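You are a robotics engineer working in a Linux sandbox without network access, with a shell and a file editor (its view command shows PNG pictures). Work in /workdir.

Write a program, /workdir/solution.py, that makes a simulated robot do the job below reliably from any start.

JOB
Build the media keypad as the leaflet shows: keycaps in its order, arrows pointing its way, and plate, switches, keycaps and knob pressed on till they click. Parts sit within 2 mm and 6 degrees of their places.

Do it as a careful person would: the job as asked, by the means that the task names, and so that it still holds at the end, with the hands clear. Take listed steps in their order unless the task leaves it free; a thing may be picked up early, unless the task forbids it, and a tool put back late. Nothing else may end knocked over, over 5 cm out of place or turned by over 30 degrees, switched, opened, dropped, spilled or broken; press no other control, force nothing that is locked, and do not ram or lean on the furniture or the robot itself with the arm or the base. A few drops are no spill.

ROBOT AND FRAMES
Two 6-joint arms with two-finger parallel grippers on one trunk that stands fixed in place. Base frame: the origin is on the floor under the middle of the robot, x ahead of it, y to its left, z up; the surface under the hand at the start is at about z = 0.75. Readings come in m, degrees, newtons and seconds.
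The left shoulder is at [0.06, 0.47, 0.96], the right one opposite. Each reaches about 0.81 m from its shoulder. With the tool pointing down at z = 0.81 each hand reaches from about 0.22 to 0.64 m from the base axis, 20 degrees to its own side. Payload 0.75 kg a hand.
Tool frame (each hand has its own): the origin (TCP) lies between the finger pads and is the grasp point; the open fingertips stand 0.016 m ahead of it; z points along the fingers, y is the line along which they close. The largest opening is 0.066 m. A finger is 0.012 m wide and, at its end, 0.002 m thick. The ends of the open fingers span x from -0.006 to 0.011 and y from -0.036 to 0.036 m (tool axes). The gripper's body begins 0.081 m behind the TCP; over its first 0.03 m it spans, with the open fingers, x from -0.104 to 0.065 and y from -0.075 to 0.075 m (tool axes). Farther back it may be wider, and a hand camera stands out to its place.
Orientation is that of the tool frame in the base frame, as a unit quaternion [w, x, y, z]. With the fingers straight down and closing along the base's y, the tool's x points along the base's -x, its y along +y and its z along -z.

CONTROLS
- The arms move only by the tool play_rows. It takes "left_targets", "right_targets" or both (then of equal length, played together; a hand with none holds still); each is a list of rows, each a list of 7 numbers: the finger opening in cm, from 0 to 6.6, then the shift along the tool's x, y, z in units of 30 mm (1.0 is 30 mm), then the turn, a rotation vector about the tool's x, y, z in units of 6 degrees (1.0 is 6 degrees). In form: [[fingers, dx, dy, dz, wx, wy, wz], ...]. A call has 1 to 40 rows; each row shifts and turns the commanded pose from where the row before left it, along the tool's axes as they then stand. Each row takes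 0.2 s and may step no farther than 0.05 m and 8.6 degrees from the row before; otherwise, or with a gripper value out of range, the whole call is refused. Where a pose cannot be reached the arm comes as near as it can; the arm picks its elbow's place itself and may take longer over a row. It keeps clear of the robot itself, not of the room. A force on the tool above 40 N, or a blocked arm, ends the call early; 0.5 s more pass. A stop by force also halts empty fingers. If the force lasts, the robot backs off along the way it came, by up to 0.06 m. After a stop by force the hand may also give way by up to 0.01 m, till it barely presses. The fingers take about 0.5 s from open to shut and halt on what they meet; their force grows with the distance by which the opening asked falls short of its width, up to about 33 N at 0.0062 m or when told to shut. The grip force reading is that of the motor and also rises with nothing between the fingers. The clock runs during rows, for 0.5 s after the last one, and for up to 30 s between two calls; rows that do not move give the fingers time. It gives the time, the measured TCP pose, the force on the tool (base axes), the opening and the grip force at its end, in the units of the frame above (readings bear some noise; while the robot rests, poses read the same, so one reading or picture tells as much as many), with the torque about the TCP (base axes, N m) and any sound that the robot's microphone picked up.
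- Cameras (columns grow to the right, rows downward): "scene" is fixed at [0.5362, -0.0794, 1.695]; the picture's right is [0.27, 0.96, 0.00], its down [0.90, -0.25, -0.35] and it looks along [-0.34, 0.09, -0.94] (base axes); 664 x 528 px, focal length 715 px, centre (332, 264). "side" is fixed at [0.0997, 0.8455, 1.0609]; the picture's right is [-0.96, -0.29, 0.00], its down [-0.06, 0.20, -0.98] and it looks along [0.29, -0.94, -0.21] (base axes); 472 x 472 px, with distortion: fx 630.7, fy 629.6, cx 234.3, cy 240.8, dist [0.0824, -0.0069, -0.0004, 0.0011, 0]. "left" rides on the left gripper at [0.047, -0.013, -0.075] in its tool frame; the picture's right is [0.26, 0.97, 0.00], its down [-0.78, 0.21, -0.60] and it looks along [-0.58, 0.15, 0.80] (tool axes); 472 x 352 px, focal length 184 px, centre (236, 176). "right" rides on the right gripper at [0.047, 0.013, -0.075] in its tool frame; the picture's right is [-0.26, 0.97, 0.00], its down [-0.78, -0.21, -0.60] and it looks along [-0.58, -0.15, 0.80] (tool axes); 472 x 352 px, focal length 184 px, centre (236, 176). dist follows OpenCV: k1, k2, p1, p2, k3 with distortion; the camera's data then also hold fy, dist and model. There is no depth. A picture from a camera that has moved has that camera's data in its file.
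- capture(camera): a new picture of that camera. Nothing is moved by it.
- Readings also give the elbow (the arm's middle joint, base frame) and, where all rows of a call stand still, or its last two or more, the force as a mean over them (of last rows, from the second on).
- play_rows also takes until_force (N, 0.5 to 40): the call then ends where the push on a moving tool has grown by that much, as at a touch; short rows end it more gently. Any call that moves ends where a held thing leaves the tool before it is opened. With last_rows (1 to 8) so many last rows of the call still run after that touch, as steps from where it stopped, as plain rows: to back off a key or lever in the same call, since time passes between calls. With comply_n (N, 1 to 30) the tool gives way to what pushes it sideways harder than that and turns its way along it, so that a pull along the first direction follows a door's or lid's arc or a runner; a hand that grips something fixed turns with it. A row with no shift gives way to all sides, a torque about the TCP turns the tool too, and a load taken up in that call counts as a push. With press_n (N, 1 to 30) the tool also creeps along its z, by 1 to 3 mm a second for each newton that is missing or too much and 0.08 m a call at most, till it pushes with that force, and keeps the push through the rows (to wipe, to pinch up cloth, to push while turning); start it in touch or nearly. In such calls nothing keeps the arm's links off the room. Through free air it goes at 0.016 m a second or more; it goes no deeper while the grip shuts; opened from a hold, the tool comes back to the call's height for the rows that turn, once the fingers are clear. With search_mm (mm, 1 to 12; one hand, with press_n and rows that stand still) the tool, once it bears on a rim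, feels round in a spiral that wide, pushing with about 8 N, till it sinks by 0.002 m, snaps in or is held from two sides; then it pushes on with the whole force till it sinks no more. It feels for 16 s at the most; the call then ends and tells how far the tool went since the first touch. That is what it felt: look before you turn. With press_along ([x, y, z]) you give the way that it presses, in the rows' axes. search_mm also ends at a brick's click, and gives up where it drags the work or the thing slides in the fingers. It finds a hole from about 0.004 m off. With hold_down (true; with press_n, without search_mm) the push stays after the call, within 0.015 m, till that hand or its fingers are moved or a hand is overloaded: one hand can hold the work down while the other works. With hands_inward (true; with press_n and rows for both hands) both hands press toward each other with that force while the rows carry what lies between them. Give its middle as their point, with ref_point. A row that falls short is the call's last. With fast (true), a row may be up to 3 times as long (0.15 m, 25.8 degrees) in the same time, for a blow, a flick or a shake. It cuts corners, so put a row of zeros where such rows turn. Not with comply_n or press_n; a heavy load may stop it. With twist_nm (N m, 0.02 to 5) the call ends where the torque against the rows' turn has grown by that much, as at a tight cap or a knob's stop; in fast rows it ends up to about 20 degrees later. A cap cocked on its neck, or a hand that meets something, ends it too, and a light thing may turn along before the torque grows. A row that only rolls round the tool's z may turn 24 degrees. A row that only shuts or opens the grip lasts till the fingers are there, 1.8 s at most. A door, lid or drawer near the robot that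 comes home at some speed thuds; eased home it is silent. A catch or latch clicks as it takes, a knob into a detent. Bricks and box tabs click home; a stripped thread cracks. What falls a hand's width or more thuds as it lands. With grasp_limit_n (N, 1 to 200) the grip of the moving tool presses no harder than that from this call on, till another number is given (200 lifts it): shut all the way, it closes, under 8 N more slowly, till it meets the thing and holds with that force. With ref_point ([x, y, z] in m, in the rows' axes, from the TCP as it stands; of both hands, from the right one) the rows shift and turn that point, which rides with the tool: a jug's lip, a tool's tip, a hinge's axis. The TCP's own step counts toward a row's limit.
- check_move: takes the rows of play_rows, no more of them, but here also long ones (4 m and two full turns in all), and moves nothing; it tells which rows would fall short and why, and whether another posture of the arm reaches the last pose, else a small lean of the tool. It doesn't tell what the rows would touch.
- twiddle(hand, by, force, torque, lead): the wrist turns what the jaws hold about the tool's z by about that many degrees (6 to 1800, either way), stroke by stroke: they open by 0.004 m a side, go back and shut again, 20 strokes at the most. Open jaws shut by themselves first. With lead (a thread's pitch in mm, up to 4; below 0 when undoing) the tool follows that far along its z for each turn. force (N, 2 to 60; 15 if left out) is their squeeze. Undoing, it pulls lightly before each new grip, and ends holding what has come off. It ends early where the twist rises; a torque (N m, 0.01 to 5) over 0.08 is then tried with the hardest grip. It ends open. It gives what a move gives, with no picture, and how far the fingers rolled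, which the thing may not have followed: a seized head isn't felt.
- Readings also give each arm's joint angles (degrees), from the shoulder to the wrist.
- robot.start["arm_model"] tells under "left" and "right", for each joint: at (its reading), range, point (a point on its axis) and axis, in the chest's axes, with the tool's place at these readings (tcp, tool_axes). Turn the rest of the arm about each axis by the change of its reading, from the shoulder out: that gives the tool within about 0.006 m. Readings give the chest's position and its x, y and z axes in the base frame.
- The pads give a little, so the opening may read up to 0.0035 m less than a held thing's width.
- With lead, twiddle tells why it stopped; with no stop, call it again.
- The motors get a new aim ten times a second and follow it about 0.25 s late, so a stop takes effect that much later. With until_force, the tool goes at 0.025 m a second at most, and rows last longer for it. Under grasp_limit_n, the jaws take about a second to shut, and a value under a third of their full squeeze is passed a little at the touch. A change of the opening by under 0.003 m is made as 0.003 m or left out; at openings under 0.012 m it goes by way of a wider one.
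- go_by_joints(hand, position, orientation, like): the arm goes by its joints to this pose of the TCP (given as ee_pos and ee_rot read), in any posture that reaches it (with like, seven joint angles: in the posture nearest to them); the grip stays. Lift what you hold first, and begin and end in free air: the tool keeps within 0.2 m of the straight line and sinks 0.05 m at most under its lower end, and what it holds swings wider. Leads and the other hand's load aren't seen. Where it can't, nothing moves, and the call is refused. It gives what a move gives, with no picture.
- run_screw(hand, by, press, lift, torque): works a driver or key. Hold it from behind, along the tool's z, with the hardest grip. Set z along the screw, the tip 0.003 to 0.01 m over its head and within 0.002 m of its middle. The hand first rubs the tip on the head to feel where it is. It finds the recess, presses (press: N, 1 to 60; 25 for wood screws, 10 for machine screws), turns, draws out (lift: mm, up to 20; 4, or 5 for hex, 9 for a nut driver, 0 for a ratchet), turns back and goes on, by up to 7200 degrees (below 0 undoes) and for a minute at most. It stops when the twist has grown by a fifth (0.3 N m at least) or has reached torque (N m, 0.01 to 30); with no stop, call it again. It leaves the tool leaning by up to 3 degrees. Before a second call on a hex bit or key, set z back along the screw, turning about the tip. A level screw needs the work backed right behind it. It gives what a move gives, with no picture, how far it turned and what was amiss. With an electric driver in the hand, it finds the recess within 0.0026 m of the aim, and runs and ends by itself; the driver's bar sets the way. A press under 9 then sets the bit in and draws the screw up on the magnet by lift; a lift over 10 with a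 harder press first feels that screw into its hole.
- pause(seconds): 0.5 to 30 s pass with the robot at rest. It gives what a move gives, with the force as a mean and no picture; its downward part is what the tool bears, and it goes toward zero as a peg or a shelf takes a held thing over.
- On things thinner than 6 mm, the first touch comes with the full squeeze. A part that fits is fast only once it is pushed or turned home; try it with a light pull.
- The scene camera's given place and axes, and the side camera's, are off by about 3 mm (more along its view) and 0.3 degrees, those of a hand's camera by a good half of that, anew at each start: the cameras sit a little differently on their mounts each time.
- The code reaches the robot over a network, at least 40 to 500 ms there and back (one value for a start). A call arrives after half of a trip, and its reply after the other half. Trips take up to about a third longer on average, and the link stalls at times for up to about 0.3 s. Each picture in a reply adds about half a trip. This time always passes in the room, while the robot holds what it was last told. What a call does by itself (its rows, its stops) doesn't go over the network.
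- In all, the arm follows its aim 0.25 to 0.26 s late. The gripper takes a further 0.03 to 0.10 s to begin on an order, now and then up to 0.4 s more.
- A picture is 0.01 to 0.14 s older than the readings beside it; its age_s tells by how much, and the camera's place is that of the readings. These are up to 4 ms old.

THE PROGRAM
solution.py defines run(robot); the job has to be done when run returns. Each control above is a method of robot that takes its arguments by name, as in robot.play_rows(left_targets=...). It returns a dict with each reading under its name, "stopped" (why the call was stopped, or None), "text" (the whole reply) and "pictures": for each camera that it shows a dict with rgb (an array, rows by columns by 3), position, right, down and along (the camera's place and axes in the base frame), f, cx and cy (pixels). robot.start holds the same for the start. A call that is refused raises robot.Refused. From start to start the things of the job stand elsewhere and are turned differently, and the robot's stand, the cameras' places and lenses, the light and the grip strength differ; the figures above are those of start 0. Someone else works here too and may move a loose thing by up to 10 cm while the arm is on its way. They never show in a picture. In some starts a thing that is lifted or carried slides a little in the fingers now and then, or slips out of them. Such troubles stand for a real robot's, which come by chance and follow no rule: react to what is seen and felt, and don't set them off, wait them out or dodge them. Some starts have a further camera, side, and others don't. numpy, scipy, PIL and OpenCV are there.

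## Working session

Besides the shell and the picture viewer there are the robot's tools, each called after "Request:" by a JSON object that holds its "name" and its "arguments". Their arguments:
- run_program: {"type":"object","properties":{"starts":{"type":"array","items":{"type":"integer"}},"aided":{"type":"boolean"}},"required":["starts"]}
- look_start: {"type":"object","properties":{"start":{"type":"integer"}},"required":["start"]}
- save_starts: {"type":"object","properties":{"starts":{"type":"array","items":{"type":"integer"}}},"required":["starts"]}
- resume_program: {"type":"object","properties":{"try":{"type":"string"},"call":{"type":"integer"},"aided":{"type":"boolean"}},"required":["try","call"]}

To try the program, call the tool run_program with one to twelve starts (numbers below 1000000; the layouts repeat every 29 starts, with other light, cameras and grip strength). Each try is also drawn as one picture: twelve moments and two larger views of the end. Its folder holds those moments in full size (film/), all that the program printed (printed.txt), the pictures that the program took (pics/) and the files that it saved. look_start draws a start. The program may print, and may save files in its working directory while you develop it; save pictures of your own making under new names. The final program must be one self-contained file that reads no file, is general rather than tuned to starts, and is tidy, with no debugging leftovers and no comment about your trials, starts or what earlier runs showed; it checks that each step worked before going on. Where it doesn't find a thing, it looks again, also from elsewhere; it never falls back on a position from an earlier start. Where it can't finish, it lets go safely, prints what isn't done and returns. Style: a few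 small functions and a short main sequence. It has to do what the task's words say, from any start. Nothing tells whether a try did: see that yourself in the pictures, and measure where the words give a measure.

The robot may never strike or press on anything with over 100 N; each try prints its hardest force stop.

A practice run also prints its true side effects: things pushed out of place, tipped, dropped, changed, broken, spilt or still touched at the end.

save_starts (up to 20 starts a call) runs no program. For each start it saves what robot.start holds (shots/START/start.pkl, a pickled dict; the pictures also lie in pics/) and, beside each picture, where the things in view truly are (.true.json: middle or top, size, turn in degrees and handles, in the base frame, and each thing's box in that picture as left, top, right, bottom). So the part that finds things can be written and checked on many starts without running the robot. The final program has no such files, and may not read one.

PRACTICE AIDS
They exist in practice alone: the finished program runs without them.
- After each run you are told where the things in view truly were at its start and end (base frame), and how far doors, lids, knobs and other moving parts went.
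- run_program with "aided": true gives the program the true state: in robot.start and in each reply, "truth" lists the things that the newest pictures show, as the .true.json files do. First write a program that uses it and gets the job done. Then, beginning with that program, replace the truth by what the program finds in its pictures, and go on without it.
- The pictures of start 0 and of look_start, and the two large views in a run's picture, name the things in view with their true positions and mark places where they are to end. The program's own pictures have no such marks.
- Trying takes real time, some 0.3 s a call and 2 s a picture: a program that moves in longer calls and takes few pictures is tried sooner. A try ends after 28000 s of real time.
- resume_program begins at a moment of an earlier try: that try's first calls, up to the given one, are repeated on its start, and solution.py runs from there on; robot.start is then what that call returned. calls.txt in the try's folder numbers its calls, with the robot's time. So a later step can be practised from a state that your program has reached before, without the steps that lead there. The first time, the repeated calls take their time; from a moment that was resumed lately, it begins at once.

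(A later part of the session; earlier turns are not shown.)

```bash
cd /workdir; cat src/d_arm.py src/e_room.py; cat exp/e15.py
```

```text
# ---------------------------------------------------------------- the arms

UPPER_ARM, FOREARM, HAND = np.array([0.0595, 0, 0.3]), 0.3, 0.1997
TIP = 16 * MM
LOWEST = np.array([-170, -100, 28, -120, 14, -170]) * DEG
HIGHEST = np.array([170, 66, 170, 120, 122, 170]) * DEG
STIFFNESS = np.array([43, 265, 227, 10.4, 37.1, 10.4])
FINGERTIP = np.array([3.5, 0, 16]) * MM
ERROR_SPREAD = np.r_[np.array([1, 1, 1, 2.5, 2.5, 3]) * DEG, [2 * MM] * 3, [0.15 * DEG] * 3, 6 * MM, 6 * MM, 2 * MM]


def finger_corners(side, width):
    """The corners of one finger in the tool frame."""
    profile = [(-1.5, 0, 16), (8.5, 0, 16), (-1.5, 2.5, 16), (8.5, 2.5, 16), (-22, 5, -40), (31, 5, -36),
               (-20, 31, -42), (21, 28, -38), (-22, 5, -80), (24, 5, -80), (-22, 33, -80), (33, 33, -55)]
    return (np.array(profile) * MM + [0, width / 2, 0]) * [1, side, 1]


def rows_needed(poses):
    """Into how many rows the way through these evenly spaced poses has to be split."""
    steps = inv(poses[:-1]) @ poses[1:]
    sizes = np.linalg.norm(steps[:, :3, 3], axis=1) / (45 * MM), np.linalg.norm(rotation_vector(steps), axis=1) / (8 * DEG)
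    return int(np.max(sizes) * len(steps)) + 1


class Arm:
    """One arm. Its poses are true ones: the readings corrected by the errors that `calibrate` finds."""

    def __init__(self, robot, side):
        self.robot, self.side = robot, side
        model = robot.start["arm_model"][side]
        self.shoulder = np.add(model["point"][1], robot.start["chest position"])
        self.handed = np.sign(model["axis"][0][2])
        self.error = np.zeros(15)           # joint offsets, camera mount, shift against the board
        self.lead = np.array([[-0.33, -1.6, -0.95, -0.12, -0.1, -0.3], [0.3, -0.25, -0.2, 0.15, 0.2, 0.2]]) * DEG
        self.read(robot.start)
        self.aim, self.grip, self.clicks = self.joints.copy(), self.width, 0
        self.part, self.held = None, None   # what is in the hand, and its pose in the tool frame
        self.mount = inv(self.forward(self.joints)) @ camera_pose(robot.start["pictures"][side])

    def forward(self, q):
        a = np.moveaxis(q, -1, 0)
        return (shift(self.shoulder) @ about(Z, a[0]) @ about(Y, a[1]) @ shift(UPPER_ARM) @ about(Y, a[2])
                @ shift(FOREARM * Z) @ about(Z, a[3]) @ about(Y, a[4]) @ shift(HAND * Z) @ about(Z, a[5]))

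    def inverse(self, pose):
        x, y, z = np.moveaxis(pose[..., :3, 3] - HAND * pose[..., :3, 2] - self.shoulder, -1, 0)
        upper, crank = np.linalg.norm(UPPER_ARM), np.arctan2(UPPER_ARM[0], UPPER_ARM[2])
        bend = np.arccos(np.clip((x * x + y * y + z * z - upper ** 2 - FOREARM ** 2) / (2 * upper * FOREARM), -1, 1))
        swing = np.arctan2(y, x)
        pitch = np.arctan2(np.hypot(x, y), z) - np.arctan2(FOREARM * np.sin(bend), upper + FOREARM * np.cos(bend))
        wrist = about(Y, -pitch - bend) @ about(Z, -swing) @ pose
        return np.stack([swing, pitch - crank, bend + crank, np.arctan2(wrist[..., 1, 2], wrist[..., 0, 2]),
                         tilt_of(wrist), np.arctan2(wrist[..., 2, 1], -wrist[..., 2, 0])], -1)

    def true_pose(self, q, error=None):
        error = self.error if error is None else error
        return shift(error[12:]) @ self.forward(q + error[:6])

    def true_mount(self, error=None):
        error = self.error if error is None else error
        return shift(error[6:9]) @ self.mount @ turn(error[9:12])

    def joints_for(self, pose):
        return self.inverse(shift(-self.error[12:]) @ pose) - self.error[:6]

    def reaches(self, pose):
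        q = self.joints_for(pose)
        return ((q > LOWEST) & (q < HIGHEST)).all(-1)

    @property
    def pose(self):
        return self.true_pose(self.joints)

    def read(self, reply):
        w, *xyz = reply[self.side + "_ee_rot"]
        self.joints = self.inverse(shift(reply[self.side + "_ee_pos"]) @ turn(Rotation.from_quat([*xyz, w]).as_rotvec()))
        self.width, self.force = reply[self.side + "_width"], np.array(reply[self.side + "_wrist_force"])
        self.reply = reply

    def snap(self):
        """A picture of the hand camera, and the joints at which it was taken."""
        picture = self.robot.capture(camera=self.side)["pictures"][self.side]
        return picture, self.joints

    def view(self, picture, q):
        fingers = [carry(inv(self.true_mount()), finger_corners(side, self.width)) for side in (-1, 1)]
        return View(picture, self.true_pose(q) @ self.true_mount(), fingers)

    def look(self):
        return self.view(*self.snap())

    def aim_for(self, q, sense=0):
        """The aim that brings the joints to q against weight and friction, when they turn in this sense (-1 to 1)."""
        reach = gap(backed(self.forward(q), HAND / MM)[..., :3, 3], self.shoulder)
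        load = 1 + np.multiply.outer((reach - 0.4) / 0.55, [0, 1, 1, 0, 0, 0])
        return q + load * (self.lead.mean(0) + sense * (self.lead[1] - self.lead[0]) / 2)

    def swing(self, q):
        """Goes to these joint angles, all joints together."""
        aim = self.aim_for(q)
        pose, d = self.forward(aim), aim / DEG * [self.handed, 1, 1, self.handed, 1, self.handed]
        *xyz, w = Rotation.from_matrix(pose[:3, :3]).as_quat()
        self.read(self.robot.go_by_joints(hand=self.side, position=pose[:3, 3].tolist(), orientation=[w, *xyz],
                                          like=[*d[:2], 0, *d[2:]]))
        self.aim = aim

    def play(self, aims):
        """Plays rows through these joint aims, with more rows between those that lie far apart."""
        path = [self.aim]
        for aim in aims:
            path += list(np.linspace(path[-1], aim, rows_needed(self.forward(np.linspace(path[-1], aim, 9))) + 1)[1:])
        for first in range(0, len(path) - 1, 40):
            poses = self.forward(np.array(path[first:first + 41]))
            steps = inv(poses[:-1]) @ poses[1:]
            rows = np.c_[np.full(len(steps), self.grip * 100), steps[:, :3, 3] / 0.03, rotation_vector(steps) / (6 * DEG)]
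            self.read(self.robot.play_rows(**{self.side + "_targets": rows.tolist()}))
            self.aim = self.joints.copy() if self.reply["stopped"] else path[first + len(steps)]
            self.clicks += any(sound in self.reply["text"] for sound in ("snap", "click"))
            if self.reply["stopped"]:
                break

    def slide(self, goal, step=15 * MM, touching=False):
        """Goes straight to the goal; in free air it learns from the miss how far each joint trails its aim."""
        start, before = self.pose, self.joints
        swivel, way = rotation_vector(goal @ inv(start)), goal[:3, 3] - start[:3, 3]
        count = int(np.clip(np.ceil(max(np.linalg.norm(way) / step, np.linalg.norm(swivel) / (6 * DEG))), 1, 39))
        share = np.linspace(0, 1, count + 1)[:, None]
        path = self.joints_for(moved_to(turn(share * swivel) @ start, start[:3, 3] + share * way))
        sense = np.clip(np.diff(path, axis=0) * count / (0.1 * DEG), -1, 1)
        self.play(self.aim_for(path[1:], sense))
        if not (touching or self.reply["stopped"]):
            miss = np.clip(path[-1] - self.joints, -0.4 * DEG, 0.4 * DEG)
            for row, sign in enumerate((-1, 1)):
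                moved = sign * (self.joints - before) > 0.05 * DEG
                self.lead[row] += (sign * sense[-1] > 0.99) * np.where(moved, 0.3, 0.5) * miss

    def settle(self, goal, within=0.7 * MM, tries=5):
        for _ in range(tries):
            miss = goal[:3, 3] - self.pose[:3, 3]
            if np.linalg.norm(miss * [1, 1, 0.6]) < within and np.linalg.norm(rotation_vector(goal @ inv(self.pose))) < DEG:
                break
            self.slide(goal)

    def push(self, rest, force, rows=4):
        """Aims the soft joints past `rest` so that the fingertips press straight down with this force."""
        tips = carry(self.true_pose(rest + np.vstack([np.zeros(6), np.eye(6) * 1e-4])), FINGERTIP)
        aim = self.aim_for(rest) - force * (tips[1:, 2] - tips[0, 2]) / 1e-4 / STIFFNESS
        self.play(np.linspace(self.aim, aim, rows + 1)[1:])

    def set_grip(self, width):
        self.grip = width
        self.play([self.aim])

    def check_hold(self):
        if not self.part.width - 3.6 < self.width / MM < self.part.width + 1.5:
            raise Trouble(f"the {self.part.name} is not in the {self.side} hand as it should be")

    def take(self, part, pose):
        """Shuts the fingers on the part that lies at this pose; they centre it between them."""
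        self.set_grip(0)
        held = inv(self.pose) @ pose
        self.part, self.held = part, shift(-carry(held, part.corners.mean(0)) * Y) @ held
        self.check_hold()

    def release(self):
        self.set_grip((self.part.width + 11) * MM)
        self.part = None


# ---------------------------------------------------------------- keeping clear of things

MARGINS = np.array([-2, 0, 1, 2, 3, 5, 8, 12])
LEAFLET_LEAN = 27 * DEG


def along_outline(outline, spacing):
    return np.vstack([np.linspace(a, b, int(np.linalg.norm(b - a) / spacing) + 1, endpoint=False)
                      for a, b in zip(outline, np.roll(outline, -1, 0))])


def hand_points(width):
    """Points all over a hand whose fingers stand `width` apart; those of its body lie a little outside it."""
    layers = []
    for z in (16, 12, 8, 4, 0, -7, -14, -22, -31, -40, -60):
        back, front, thick = [np.interp(z, (-40, -20, 16), sizes) for sizes in ((-22, -14, -1.5), (31, 16, 8.5), (31, 18, 2))]
        layers += [(oblong(front - back, thick, (front + back) / 2, side * (width / MM + thick) / 2), z, 9 - z / 2)
                   for side in (-1, 1)]
    for outline, levels in ((oblong(58, 158), (-77, -102)), (oblong(28, 56, 55), (-66, -92)),
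                            (oblong(60, 70, -78), (-91, -138)), (disc(100, corners=12), (-130, -170, -220))):
        layers += [(outline, z, 16) for z in levels]
    return np.vstack([at_height(along_outline(outline, max(spacing, 5)), z) for outline, z, spacing in layers])


class Relief:
    """How high things stand around the board, with their outlines widened by each of MARGINS (mm)."""

    ORIGIN = np.array([450, 600])

    def __init__(self, board, leaflet, blocks):
        self.to_board = inv(board)
        x, y = np.meshgrid(np.arange(-450, 600) * MM, np.arange(-600, 400) * MM)
        (ax, ay, _, a), (bx, by, _, b) = (inv(leaflet) @ board)[:2]
        behind, beside = bx * x + by * y + b, abs(ax * x + ay * y + a)
        height = (TABLE_Z + (beside < 0.215) * np.clip(behind / np.tan(LEAFLET_LEAN), 0, 0.27)).astype(np.float32)
        for pose, outline, top in blocks:
            cover = np.zeros(height.shape, np.uint8)
            cv2.fillConvexPoly(cover, self.cells(carry(pose, at_height(outline, 0))), 1)
            np.maximum(height, pose[2, 3] + top * MM, out=height, where=cover > 0)
        self.heights = {margin: (cv2.dilate if margin > 0 else cv2.erode)(height, cv2.getStructuringElement(
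            cv2.MORPH_ELLIPSE if margin < 5 else cv2.MORPH_RECT, (2 * abs(margin) + 1,) * 2)) for margin in MARGINS}

    def cells(self, points):
        return (carry(self.to_board, points)[..., :2] / MM + self.ORIGIN + 0.5).astype(np.int32)

    def tops(self, points, margins):
        column, row = np.moveaxis(self.cells(points).clip(0, [1049, 999]), -1, 0)
        return [self.heights[margin].take(row * 1050 + column) for margin in margins]

    def room(self, points):
        """The widest margin that each set of points keeps, or -9 where it runs into something."""
        return np.r_[-9, MARGINS][sum((points[..., 2] > top).all(-1) for top in self.tops(points, MARGINS))]


def travel(arm, goal, relief):
    """Takes the hand and what it holds to the goal, as low as is safe."""
    points, routes = hand_points(arm.grip), []
    if arm.part:
        points = np.vstack([hand_points(arm.width), carry(arm.held, arm.part.corners)])
    for rise, pull in ((0, 0), (15, 0), (35, 0), (35, 40), (70, 20), (70, 90), (120, 60), (120, 150)):
        lifted = [shift(rise * MM * Z + pull * MM * unit(arm.shoulder - pose[:3, 3])) @ pose for pose in (arm.pose, goal)]
        stops = np.clip([arm.joints, *arm.joints_for(np.array(lifted + [goal]))], LOWEST, HIGHEST)
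        path = np.vstack([np.linspace(a, b, count) for a, b, count in zip(stops, stops[1:], (5, 30, 5))])
        rooms = [relief.room(carry(arm.true_pose(path), points) - sag * MM * Z) for sag in (2, 12)]
        routes.append((np.sum((12 - np.array(rooms)) ** 2 * [[4], [1]]) + rise + pull, rise, stops))
    _, rise, stops = min(routes, key=lambda route: route[0])
    arm.play(arm.aim_for(stops[1 if rise else 3:]))
    if arm.reply["stopped"]:
        raise Trouble(f"the {arm.side} hand was stopped on its way: {arm.reply['stopped']}")


import pickle
SAG = np.array([0, -0.95, -0.55, 0, 0, 0]) * DEG
FRICTION = np.array([0.28, 0.62, 0.36, 0.13, 0.1, 0.28]) * DEG
class Arm2(Arm):
    offset = np.zeros(6)
    def aim_for(self, q, sense=0):
        reach = gap(backed(self.forward(q), HAND / MM)[..., :3, 3], self.shoulder)
        load = 1 + np.multiply.outer((reach - 0.4) / 0.55, [0, 1, 1, 0, 0, 0])
        return q + self.offset + load * (SAG + sense * FRICTION)
    def slide(self, goal, step=15 * MM, touching=False):
        Arm.slide(self, goal, step, True)
    def settle(self, goal, onward, within=0.7 * MM, tries=5, rows=3):
        q = self.joints_for(goal); way = self.joints_for(onward) - q; sense = np.sign(way); errs = []
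        back = q - 0.7 * way - sense * 0.25 * DEG
        for _ in range(tries):
            self.play([self.aim_for(back, -1.3 * sense)] * 2 + list(self.aim_for(np.linspace(back, q, rows + 1)[1:], sense)))
            miss = q - self.joints; e = goal[:3, 3] - self.pose[:3, 3]; errs.append(np.r_[e / MM, miss / DEG])
            self.offset = self.offset + (0.8 if _ == 0 else 0.6) * miss.clip(-DEG, DEG)
            if np.linalg.norm(e * [1, 1, 0.6]) < within: break
        return errs
def run(robot):
    np.set_printoptions(precision=1, suppress=True, linewidth=200); log = []
    class C:
        n = 0; start = robot.start
        def __getattr__(s, k): C.n += 1; return getattr(robot, k)
    for mode, cls in (('old', Arm), ('new', Arm2), ('new+sync', Arm2)):
        arm = cls(C(), 'left'); rng = np.random.default_rng(1); arm.swing(arm.inverse(pointing_down([0.38, 0.15, 0.95], 0)))
        for i in range(24):
            while True:
                r, a = rng.uniform(.33, .575), rng.uniform(-1.0, -.3)
                G = pointing_down([arm.shoulder[0] + r * np.cos(a), arm.shoulder[1] + r * np.sin(a), .86], a + rng.uniform(-2.5, 2.5), (i % 4 == 3) * rng.uniform(-.7, .7))
                if strain(arm, G) < 20 and G[0, 3] > .3: break
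            arm.play(arm.aim_for(arm.joints_for(np.array([raised(arm.pose, 30), raised(G, 40), raised(G, 25)]))))
            if 'sync' in mode: arm.swing(arm.joints_for(raised(G, 25)))
            arm.slide(raised(G, 8), touching=True); e0 = (G[:3, 3] - arm.pose[:3, 3]) / MM + [0, 0, 8]; n = C.n
            errs = arm.settle(raised(G, 4.5)) if cls is Arm else arm.settle(raised(G, 4.5), G)
            e1 = (G[:3, 3] - arm.pose[:3, 3]) / MM + [0, 0, 4.5]; n = C.n - n
            arm.slide(G, 1.5 * MM, touching=True); e2 = (G[:3, 3] - arm.pose[:3, 3]) / MM
            log.append((mode, arm.joints / DEG, n, e0, e1, e2, errs))
    pickle.dump(log, open('log.pkl', 'wb'))
```

```bash
cd /workdir; cat src/f_bench.py src/g_cal.py src/h_parts.py src/i_bench.py
```

```text
# ---------------------------------------------------------------- finding the board and calibrating

def top_view(view, image, frame, half, pixel):
    """The plane z = 0 of `frame` as seen from above, and the frame's x, y of each of its pixels."""
    grid = np.stack(np.meshgrid(*[np.arange(-h, h, pixel) for h in half]), -1)
    pixels = view.project(carry(frame, np.insert(grid, 2, 0, axis=-1).reshape(-1, 3))).reshape(grid.shape)
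    return sample(image * view.open, pixels), grid


def find_board(view):
    """The pose of the project board: its x runs to the robot's right, its y away from the robot."""
    found, (red, green, _) = [], np.moveaxis(view.image, -1, 0)
    for yaw in np.arange(-110, -69, 2) * DEG:
        frame = flat(0.4, 0.1, MAT_Z, yaw)
        mint, grid = top_view(view, np.clip((green - red) / (green + 40), -0.2, 0.2), frame, (0.65, 0.4), 3 * MM)
        pattern = np.pad(np.pad(np.zeros((55, 182), np.float32), 6, constant_values=1), 6, constant_values=-0.9)
        _, best, _, (column, row) = cv2.minMaxLoc(cv2.filter2D(mint, -1, pattern, borderType=cv2.BORDER_CONSTANT))
        found.append((best, frame @ shift([*grid[row, column], 0])))
    guess = max(found, key=lambda item: item[0])[1]
    place = lambda x: [inv(view.pose) @ guess @ flat(x[0], x[1], 0, x[2])]
    x, _ = align([(view, MAT_EDGES)], place, [0.01, 0.01, 2 * DEG], (6, 4, 2))
    x, quality = align([(view, MAT_EDGES), (view, RACK_EDGES)], lambda x: place(x) * 2, [0.01, 0.01, 2 * DEG], (2, 1.5), x)
    return guess @ flat(x[0], x[1], 0, x[2]), quality


def find_leaflet(view, board):
    """The pose of the middle of the leaflet's foot, at the height of the mat."""
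    x, y = np.array([(x, 0) for x in range(-200, 201, 5)] + [(x, y) for x in (-210, 210) for y in range(5, 60, 3)]).T
    border = np.c_[x, y * np.sin(LEAFLET_LEAN), y * np.cos(LEAFLET_LEAN) - 11] * MM
    inward = np.where((y > 0)[:, None], -np.sign(x)[:, None] * X, Y) * 2 * MM
    dx, dy, yaw = np.mgrid[-24:25:3, -12:13, -4:4.1:0.5].reshape(3, -1)
    poses = board @ shift(np.c_[dx, dy + 132, 0 * dx] * MM) @ about(Z, yaw * DEG)
    bluish = np.log((view.image[..., 2] + 5) / (view.image[..., 0] + 5))
    step = sample(bluish, view.project(carry(poses, border + inward))) - sample(bluish, view.project(carry(poses, border - inward)))
    return poses[np.argmax(step.clip(-0.3, 0.3).sum(1) - np.hypot(dx, 3 * dy) / 30)]


def find_oblongs(view, board, count=4):
    """Rough poses of the likeliest things of the keypad's size on the mat."""
    found = []
    for yaw in np.arange(0, 180, 3) * DEG:
        frame = board @ flat(0, 0, 13 * MM, yaw)
        image, grid = top_view(view, view.cover, frame, (0.33, 0.33), 3 * MM)
        fit = 2.4 * cv2.blur(image, (53, 15)) - 2 * cv2.blur(image, (59, 21))
        fit *= (abs(grid @ about(Z, yaw)[:2, :2].T) < [0.29, 0.11]).all(-1)
        found += [(fit[peak], frame @ shift([*grid[peak], -13 * MM])) for peak in peaks(fit, 5, 0.2)]
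    poses, axis = [], np.outer(np.arange(-60, 61, 10) * MM, X)
    for _, pose in sorted(found, key=lambda item: -item[0]):
        if all(gap(carry(pose, axis)[:, None], carry(other, axis)).min() > 28 * MM for other in poses):
            poses.append(pose)
    return poses[:count]


def peaks(image, radius, least):
    return list(zip(*np.nonzero((image >= cv2.dilate(image, np.ones((2 * radius + 1,) * 2))) & (image > least))))


def fit_errors(arm, shots, board, marks):
    """Finds the arm's errors from hand-camera pictures of its fingertips, the board and `marks` (edges, rough pose)."""
    views, joints = [arm.view(*shot) for shot in shots], np.array([q for _, q in shots])
    fingers = View(dict(shots[0][0], rgb=np.percentile([picture["rgb"] for picture, _ in shots], 80, axis=0)))
    marks = [(MAT_EDGES, board), (RACK_EDGES, board)] + marks
    spread = np.r_[ERROR_SPREAD, [0] * 6, [3 * MM, 3 * MM, DEG] * (len(marks) - 2)]
    sights = [(fingers, FINGER_EDGES)] + [(view, edges) for edges, _ in marks for view in views]

    def place(x):
        cameras = inv(arm.true_pose(joints, x[:15]) @ arm.true_mount(x[:15]))
        poses = [pose @ flat(dx, dy, 0, yaw) for (_, pose), (dx, dy, yaw) in zip(marks, x[15:].reshape(-1, 3))]
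        return np.concatenate([[inv(arm.true_mount(x[:15]))]] + [cameras @ pose for pose in poses])

    x = np.zeros(len(spread))
    for count, reaches in ((1, (12, 9, 6, 4, 2)), (1 + len(views), (35, 30, 25, 18, 12, 8, 5)),
                           (len(sights), (10, 7, 5, 4, 3, 2, 2, 1.5))):
        x, quality = align(sights[:count], place, spread + 1e-9, reaches, x)
    return x[:15], quality


def parking(arm):
    return pointing_down([0.24, np.sign(arm.shoulder[1]) * 0.47, 1.0], 0)


def calibrate(arm, board, marks):
    """Looks at the board from several sides and learns how the arm's readings are off."""
    side, shots = np.sign(arm.shoulder[1]), []
    stops = [(200, -70, 150, 0, 0), (180, -30, 110, -60, 20), (180, -30, 100, 60, -10), (70, -60, 120, 50, 15),
             (70, -40, 100, -50, -10), (0, -70, 150, 0, 25), (0, -20, 100, 70, 0), (-80, -50, 110, -30, 10),
             (130, -50, 90, -85, 0), (130, -40, 130, 20, -15)]
    for along, across, height, yaw, lean in stops:
        point = carry(board, np.array([-side * (along + 40 * (side < 0)), across, height]) * MM)
        out = (point - arm.shoulder) * [1, 1, 0]
        point -= unit(out) * max(0, np.linalg.norm(out) - 0.53)
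        point[0] = np.clip(point[0], 0.26, 1)
        goal = pointing_down(point, np.arctan2(out[1], out[0]) + yaw * DEG, -lean * DEG)
        if arm.reaches(goal):
            arm.swing(arm.joints_for(goal))
            shots.append(arm.snap())
    arm.error, quality = fit_errors(arm, shots, board, marks)
    return quality, shots


# ---------------------------------------------------------------- recognising small parts

def to_segment(points, a, b):
    """The squared distance from the segment between a and b."""
    x, y, (dx, dy) = points[..., 0] - a[0], points[..., 1] - a[1], b - a
    share = np.clip((x * dx + y * dy) / (dx * dx + dy * dy + 1e-9), 0, 1)
    return (x - share * dx) ** 2 + (y - share * dy) ** 2


def find_paints(view, board):
    """Notes for each pixel how likely it shows each of PAINTS, and any thing at all. The mat sets the white balance."""
    level = np.log(view.image + 5)
    hue = level[..., ::2] - level[..., 1:2]
    spots = view.project(carry(board, at_height(np.mgrid[-285:286:5, -95:96:5].reshape(2, -1).T, 0)))
    on_mat = sample(hue, spots)[(sample(view.open, spots) > 0.99) & (sample(view.image, spots).max(1) < 245)]
    mat = MINT
    for spread in (0.15, 0.08, 0.04):
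        weights = np.exp(-((on_mat - mat) ** 2).sum(1) / spread ** 2 / 2)
        mat = (weights @ on_mat + 1e-3 * MINT) / (weights.sum() + 1e-3)
    hue -= (mat - MINT).astype(np.float32)
    depth = np.linalg.norm(hue, axis=2)
    misfit = [to_segment(hue, 0.55 * np.float32(full), 4 * np.float32(full)) / (0.04 + 0.14 * depth) ** 2 for full in HUES.values()]
    misfit += [(depth / 0.065) ** 2, np.minimum(to_segment(hue, MINT, WOOD), to_segment(hue, WOOD, PLYWOOD)) / 0.05 ** 2]
    *hues, grey, ground = np.exp(-np.minimum(misfit, 50) / 2).astype(np.float32)
    light = level.mean(2)
    light -= cv2.blur(light * ground, (45, 45)) / (cv2.blur(ground, (45, 45)) + 1e-9)
    pale, dark, lit = 1 / (1 + np.exp([-5 * (light + 0.8), 6 * (light + 0.5), -8 * (light + 0.65)]))
    scale = view.open / (sum(hues) + grey + ground + 0.03)
    view.shares = np.dstack([*hues, grey * pale, grey * dark + ground * (1 - lit), ground * lit]) * scale[..., None]
    view.cover = (sum(hues) + grey) * scale


def likeness(view, skin, poses):
    """For each pose, the area (mm²) on which the picture shows the part's paints rather than the ground."""
    placed = (inv(view.pose) @ poses).astype(np.float32)
    facing = np.maximum(-np.einsum("ni,nij->nj", unit(placed[:, :3, 3]), placed[:, :3, :3]) @ skin[:, 3:6].T, 0)
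    rows, columns, count = view.shares.shape
    column, row = np.moveaxis(view.pixels(carry(placed, skin[:, :3])).astype(np.int32), -1, 0)
    cell = (row.clip(0, rows - 1) * columns + column.clip(0, columns - 1)) * count
    return (facing * (view.shares.take(cell + skin[:, 6].astype(int)) - view.shares.take(cell + count - 1))).sum(1)


def off_board(board, points):
    """How far (mm) the points lie outside the board's outline."""
    return (abs(carry(inv(board), points)[..., :2]) / MM - [295, 105]).max(-1)


def floor_under(board, points):
    return np.where(off_board(board, points) < 2, MAT_Z, TABLE_Z)


def grounded(kind, poses, floor):
    """These poses, raised or lowered till the part stands on the floor."""
    return shift(np.multiply.outer(floor - carry(poses, kind.corners)[..., 2].min(-1), Z)) @ poses


def lying(kind, board, rest, guesses):
    """Poses of a part that rests at this tilt, for rows of x, y, yaw and lean about x and y."""
    points = guesses[:, :3] * [1, 1, 0]
    poses = turn(guesses[:, [3, 4, 2]] * [1, 1, 0]) @ about(Z, guesses[:, 2]) @ about(Y, rest * DEG)
    poses[:, :3, 3] = points - poses[:, :3, 2] * kind.middle * MM
    return grounded(kind, poses, floor_under(board, points))


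def search(views, board, point, kind, rest, leaning, random):
    """The likeliest pose near the point for a part that lies at this tilt, or leans from there."""
    skin = kind.skin[::4] * [1, 1, 1, 4, 4, 4, 1]
    spread = np.array([5 * MM, 5 * MM, 2, 0.45 * leaning, 0.45 * leaning])
    best = np.array([[*point[:2], 0, 0, 0]])
    for count, keep in ((600, 24), (300, 12), (200, 8), (150, 5), (100, 1)):
        guesses = np.vstack([best, np.resize(best, (count, 5)) + random.normal(size=(count, 5)) * spread])
        poses = lying(kind, board, rest, guesses)
        in_edge = abs(off_board(board, centre(kind, poses)) - 4) < 2 - leaning
        scores = np.mean([likeness(view, skin, poses) for view in views], 0) - 0.5 * (gap(guesses, point) / MM) ** 2
        scores -= 999 * (in_edge | (np.hypot(*guesses[:, 3:].T) > 55 * DEG))
        best = guesses[np.argsort(-scores)[:keep]]
        spread = np.minimum(spread * 0.55, [2 * MM, 2 * MM, 0.3, 0.2, 0.2])
    return lying(kind, board, rest, best)[0]


def centre(kind, pose):
    return carry(pose, kind.middle * MM * Z)


def mark_contrast(views, kind, poses):
    """How clearly (-1 to 1) the pictures show the mark on the part's top, for each quarter turn from its pose in them."""
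    top = kind.skin[(kind.skin[:, 5] > 0) & (kind.skin[:, 3] == 0) & (kind.skin[:, 4] == 0)]
    mark = top[:, 6] != top[0, 6]
    total, weight = np.zeros(4), 0.5
    for view, pose in zip(views, poses) if mark.any() else ():
        pixels = view.project(carry(pose @ QUARTER_TURNS, top[:, :3]))
        light = np.log(sample(view.image, pixels) + 5).mean(2)
        step = (light[:, mark].mean(1) - light[:, ~mark].mean(1)) * (1 if PAINTS[int(top[mark][0, 6])] == "white" else -1)
        facing = np.clip(unit(view.pose[:3, 3] - pose[:3, 3]) @ pose[:3, 2] - 0.3, 0, 1) * sample(view.open, pixels).mean() ** 4
        total, weight = total + facing * np.tanh(2.5 * (step - 0.22)), weight + facing
    return total / weight


def fit_part(views, kind, guess, leaning):
    """Refines the pose by the part's edges, with each view a little off; gives how well it explains them, and the pose."""
    middle = shift(centre(kind, guess))
    spread = np.r_[np.array([6, 6, 6] if leaning else [1, 1, 6]) * DEG, np.tile([1.8, 1.8, 0.4], len(views)) * MM]
    poses = lambda x: shift(x[3:].reshape(-1, 3)) @ middle @ turn(x[:3]) @ inv(middle) @ guess
    place = lambda x: inv([view.pose for view in views]) @ poses(x)
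    sights = [(view, kind.edges) for view in views]
    x, _ = align(sights, place, spread, (4, 3, 2))
    if kind.turns == 1:
        guess = guess @ QUARTER_TURNS[np.argmax(mark_contrast(views, kind, poses(x)))]
    x, quality = align(sights, place, spread, (2, 1.5), x)
    paints = np.mean([likeness(view, kind.skin, pose[None]) for view, pose in zip(views, poses(x))])
    pose = moved_to(poses(x)[0], poses(x)[:, :3, 3].mean(0))
    looks = paints / 700 + 0.2 * mark_contrast(views, kind, poses(x))[0]
    return quality + looks - 0.17 * leaning + 0.05 * upright(pose) - 0.07 * (kind is SWITCH), pose


def upright(pose):
    return tilt_of(pose) < 15 * DEG


def readings(views, board, point, kinds):
    """What may lie at the point: rows of score, kind and pose, the best first."""
    paints = np.mean([paints_at(view, point + np.mgrid[-8:9:2, -8:9:2, 0:1].reshape(3, -1).T * MM) for view in views], 0)
    found, random = [], np.random.default_rng(0)
    for kind in kinds:
        for rest, leaning in 2 * [(rest, False) for rest in kind.rests] + 3 * [(0, True), (0, True), (kind.rests[-1], True)]:
            if resemblance(kind, paints) > 0.3:
                score, pose = fit_part(views, kind, search(views, board, point, kind, rest, leaning, random), leaning)
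                found.append((score, kind, grounded(kind, pose, floor_under(board, centre(kind, pose)))))
    return sorted(found, key=lambda reading: -reading[0])


def paints_at(view, points):
    column, row = view.project(points).astype(int).clip(0, np.array(view.open.shape[::-1]) - 1).T
    return view.shares[row, column].mean(0)


def resemblance(kind, paints):
    """How well (0 to 1) a mix of paints suits this kind of part."""
    own = np.bincount(kind.skin[:, 6].astype(int), minlength=len(PAINTS)) / len(kind.skin)
    return np.sqrt(own * paints / (paints[:-1].sum() + 1e-3)).sum()


# ---------------------------------------------------------------- what lies where

@dataclass(eq=False)
class Big:
    """One of the three long parts. Its frame lies in the middle of its underside."""
    name: str
    edges: np.ndarray
    width: float
    top: float
    hold: float             # the height of the fingertips on it
    pose: np.ndarray = None
    height: float = 8       # over the mat

    @property
    def corners(self):
        return at_height(along_outline(oblong(160, self.width), 8), 0)


@dataclass(eq=False)
class Thing:
    """A loose small part; its kind and pose are known once it has been looked at closely."""
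    point: np.ndarray
    paints: np.ndarray
    kind: Kind = None
    pose: np.ndarray = None

    def block(self):
        if self.pose is None:
            return shift(self.point), disc(21), 9
        corners = carry(self.pose, self.kind.corners) / MM
        return np.eye(4), cv2.convexHull(corners[:, :2].astype(np.float32))[:, 0], corners[:, 2].max()


class Bench:
    """The robot's two arms, and what it knows of the things before it."""

    def __init__(self, robot):
        self.robot = robot
        self.arms = self.left, self.right = Arm(robot, "left"), Arm(robot, "right")
        self.circuit, self.plate = Big("circuit board", CIRCUIT_EDGES, 40, 20, -3.5), Big("plate", PLATE_EDGES, 46, 22, 0.3)
        self.case = Big("case", CASE_EDGES, 46, 25, 4, height=0)
        self.big, self.loose = [self.circuit, self.plate, self.case], []

    def relief(self, without=None, fixed_only=False):
        blocks = [(self.board, oblong(590, 210), 0), (self.board, oblong(190, 28, 165, -55), 6.2),
                  (np.eye(4), oblong(346, 2000), 838),                          # the robot's stand
                  (self.leaflet, oblong(1200, 300, 0, 178), 25),                # tools beside the leaflet
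                  (self.leaflet, oblong(300, 300, -470, -60), 40)]              # the dish
        blocks += [(self.board, oblong(7, 32, x, y), 8) for x in (-245, -145) for y in (-45, 45)]
        blocks += [(part.pose, oblong(160, 46), part.top) for part in self.big if part is not without]
        blocks += [thing.block() for thing in self.loose if thing is not without and not fixed_only]
        return Relief(self.board, self.leaflet, blocks)

    def sort_out(self, view):
        """Keeps only those paints of the view that lie over the bare mat or table."""
        pixels = np.stack(np.meshgrid(*[np.arange(size) + 0.5 for size in view.open.shape[::-1]]), -1)
        x, y, _ = np.moveaxis(carry(inv(self.leaflet), view.hits(pixels, TABLE_Z)) / MM, -1, 0)
        bare = (x > -295) & (x < 358) & (y > -265) & (y < np.where(abs(x) < 216, -1, 25))
        fixed = self.relief(fixed_only=True)
        for level in (MAT_Z + 2 * MM, MAT_Z + 12 * MM, MAT_Z + 24 * MM, MAT_Z + 40 * MM):
            points = view.hits(pixels, level)
            bare &= (fixed.tops(points, [2])[0] < level) | (points[..., 0] < 0.18)
        find_paints(view, self.board)
        view.shares[..., :-1] *= bare[..., None]
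        view.cover = np.clip(2.5 * view.cover - 1.25, 0, 1) * bare
        return view

    def note_loose(self, view, steepest=42 * DEG):
        """Brings the list of loose parts up to date with what this view shows."""
        steep = lambda point: unit(view.pose[:3, 3] - point)[2] > np.cos(steepest)
        patch = np.mgrid[-4:5:2, -4:5:2, 0:1].reshape(3, -1).T * MM
        self.sort_out(view)
        self.loose = [thing for thing in self.loose
                      if not (steep(thing.point) and paints_at(view, thing.point + patch)[-1] > 0.9)]
        frame = self.board @ shift([20 * MM, 0, 5 * MM])
        cover, grid = top_view(view, view.cover, frame, (0.36, 0.17), 1.5 * MM)
        cover = cv2.GaussianBlur(cover, (0, 0), 3)
        cover -= np.maximum(*[cv2.morphologyEx(cover, cv2.MORPH_OPEN, np.ones(line)) for line in ((1, 41), (41, 1))])
        for peak in sorted(peaks(cover, 4, 0.23), key=lambda peak: -cover[peak]):
            point = carry(frame, [*grid[peak], 0])
            paints = paints_at(view, point + patch)
            point = view.hits(view.project(point), floor_under(self.board, point) + 6 * MM)
            if steep(point) and all(gap(point, thing.point) > 13 * MM for thing in self.loose):
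                self.loose.append(Thing(point, paints))
        return view

    def note_big(self, view, parts):
        """Finds these long parts: the circuit board by its colour, the others by their edges."""
        find_paints(view, self.board)
        taken = [carry(self.board, [0.165, -0.055, 0])] + [part.pose[:3, 3] for part in self.big if part not in parts]
        rough = [pose for pose in find_oblongs(view, self.board) if gap(pose[:3, 3], np.array(taken)).min() > 30 * MM]
        green = lambda pose, x, y: paints_at(view, carry(pose, np.mgrid[x, y, 10:11].reshape(3, -1).T * MM))[PAINTS.index("green")]
        for part in parts:
            fits = [refine([view], part.edges, pose @ flat(0, 0, part.height * MM, yaw), (3, 3, 0.1, 0.1, 0.1, 2), (4, 3, 2, 1.5))
                    for pose in rough for yaw in (0, np.pi)
                    if (green(pose, slice(-70, 70), slice(-15, 15)) > 0.3) == (part is self.circuit)]
            if not fits:
                raise Trouble(f"the {part.name} is not to be seen")
            part.pose, _ = max(fits, key=lambda fit: fit[1] - green(raised(fit[0], -8), slice(46, 58), slice(-6, 6)))
            rough = [pose for pose in rough if gap(pose[:3, 3], part.pose[:3, 3]) > 30 * MM]

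    def scene(self):
        return View(self.robot.capture(camera="scene")["pictures"]["scene"])

    def park(self, *arms):
        for arm in arms:
            if gap(arm.pose[:3, 3], parking(arm)[:3, 3]) > 50 * MM:
                travel(arm, parking(arm), self.relief())

    def use(self, arm):
        """Takes the other arm out of this one's way."""
        self.park(self.left if arm is self.right else self.right)
        return arm

    def survey(self):
        self.park(*self.arms)
        view = self.scene()
        self.note_big(view, self.big)
        self.loose = []
        self.note_loose(view, 70 * DEG)

    def get_ready(self):
        for arm in self.arms:
            arm.swing(arm.joints_for(parking(arm)))
        view = self.scene()
        self.board, quality = find_board(view)
        self.leaflet = find_leaflet(view, self.board)
        self.note_big(view, self.big)
        self.note_loose(view, 70 * DEG)
        for arm in (self.right, self.left):
            calibrate(self.use(arm), self.board, [(part.edges, part.pose) for part in self.big])
```

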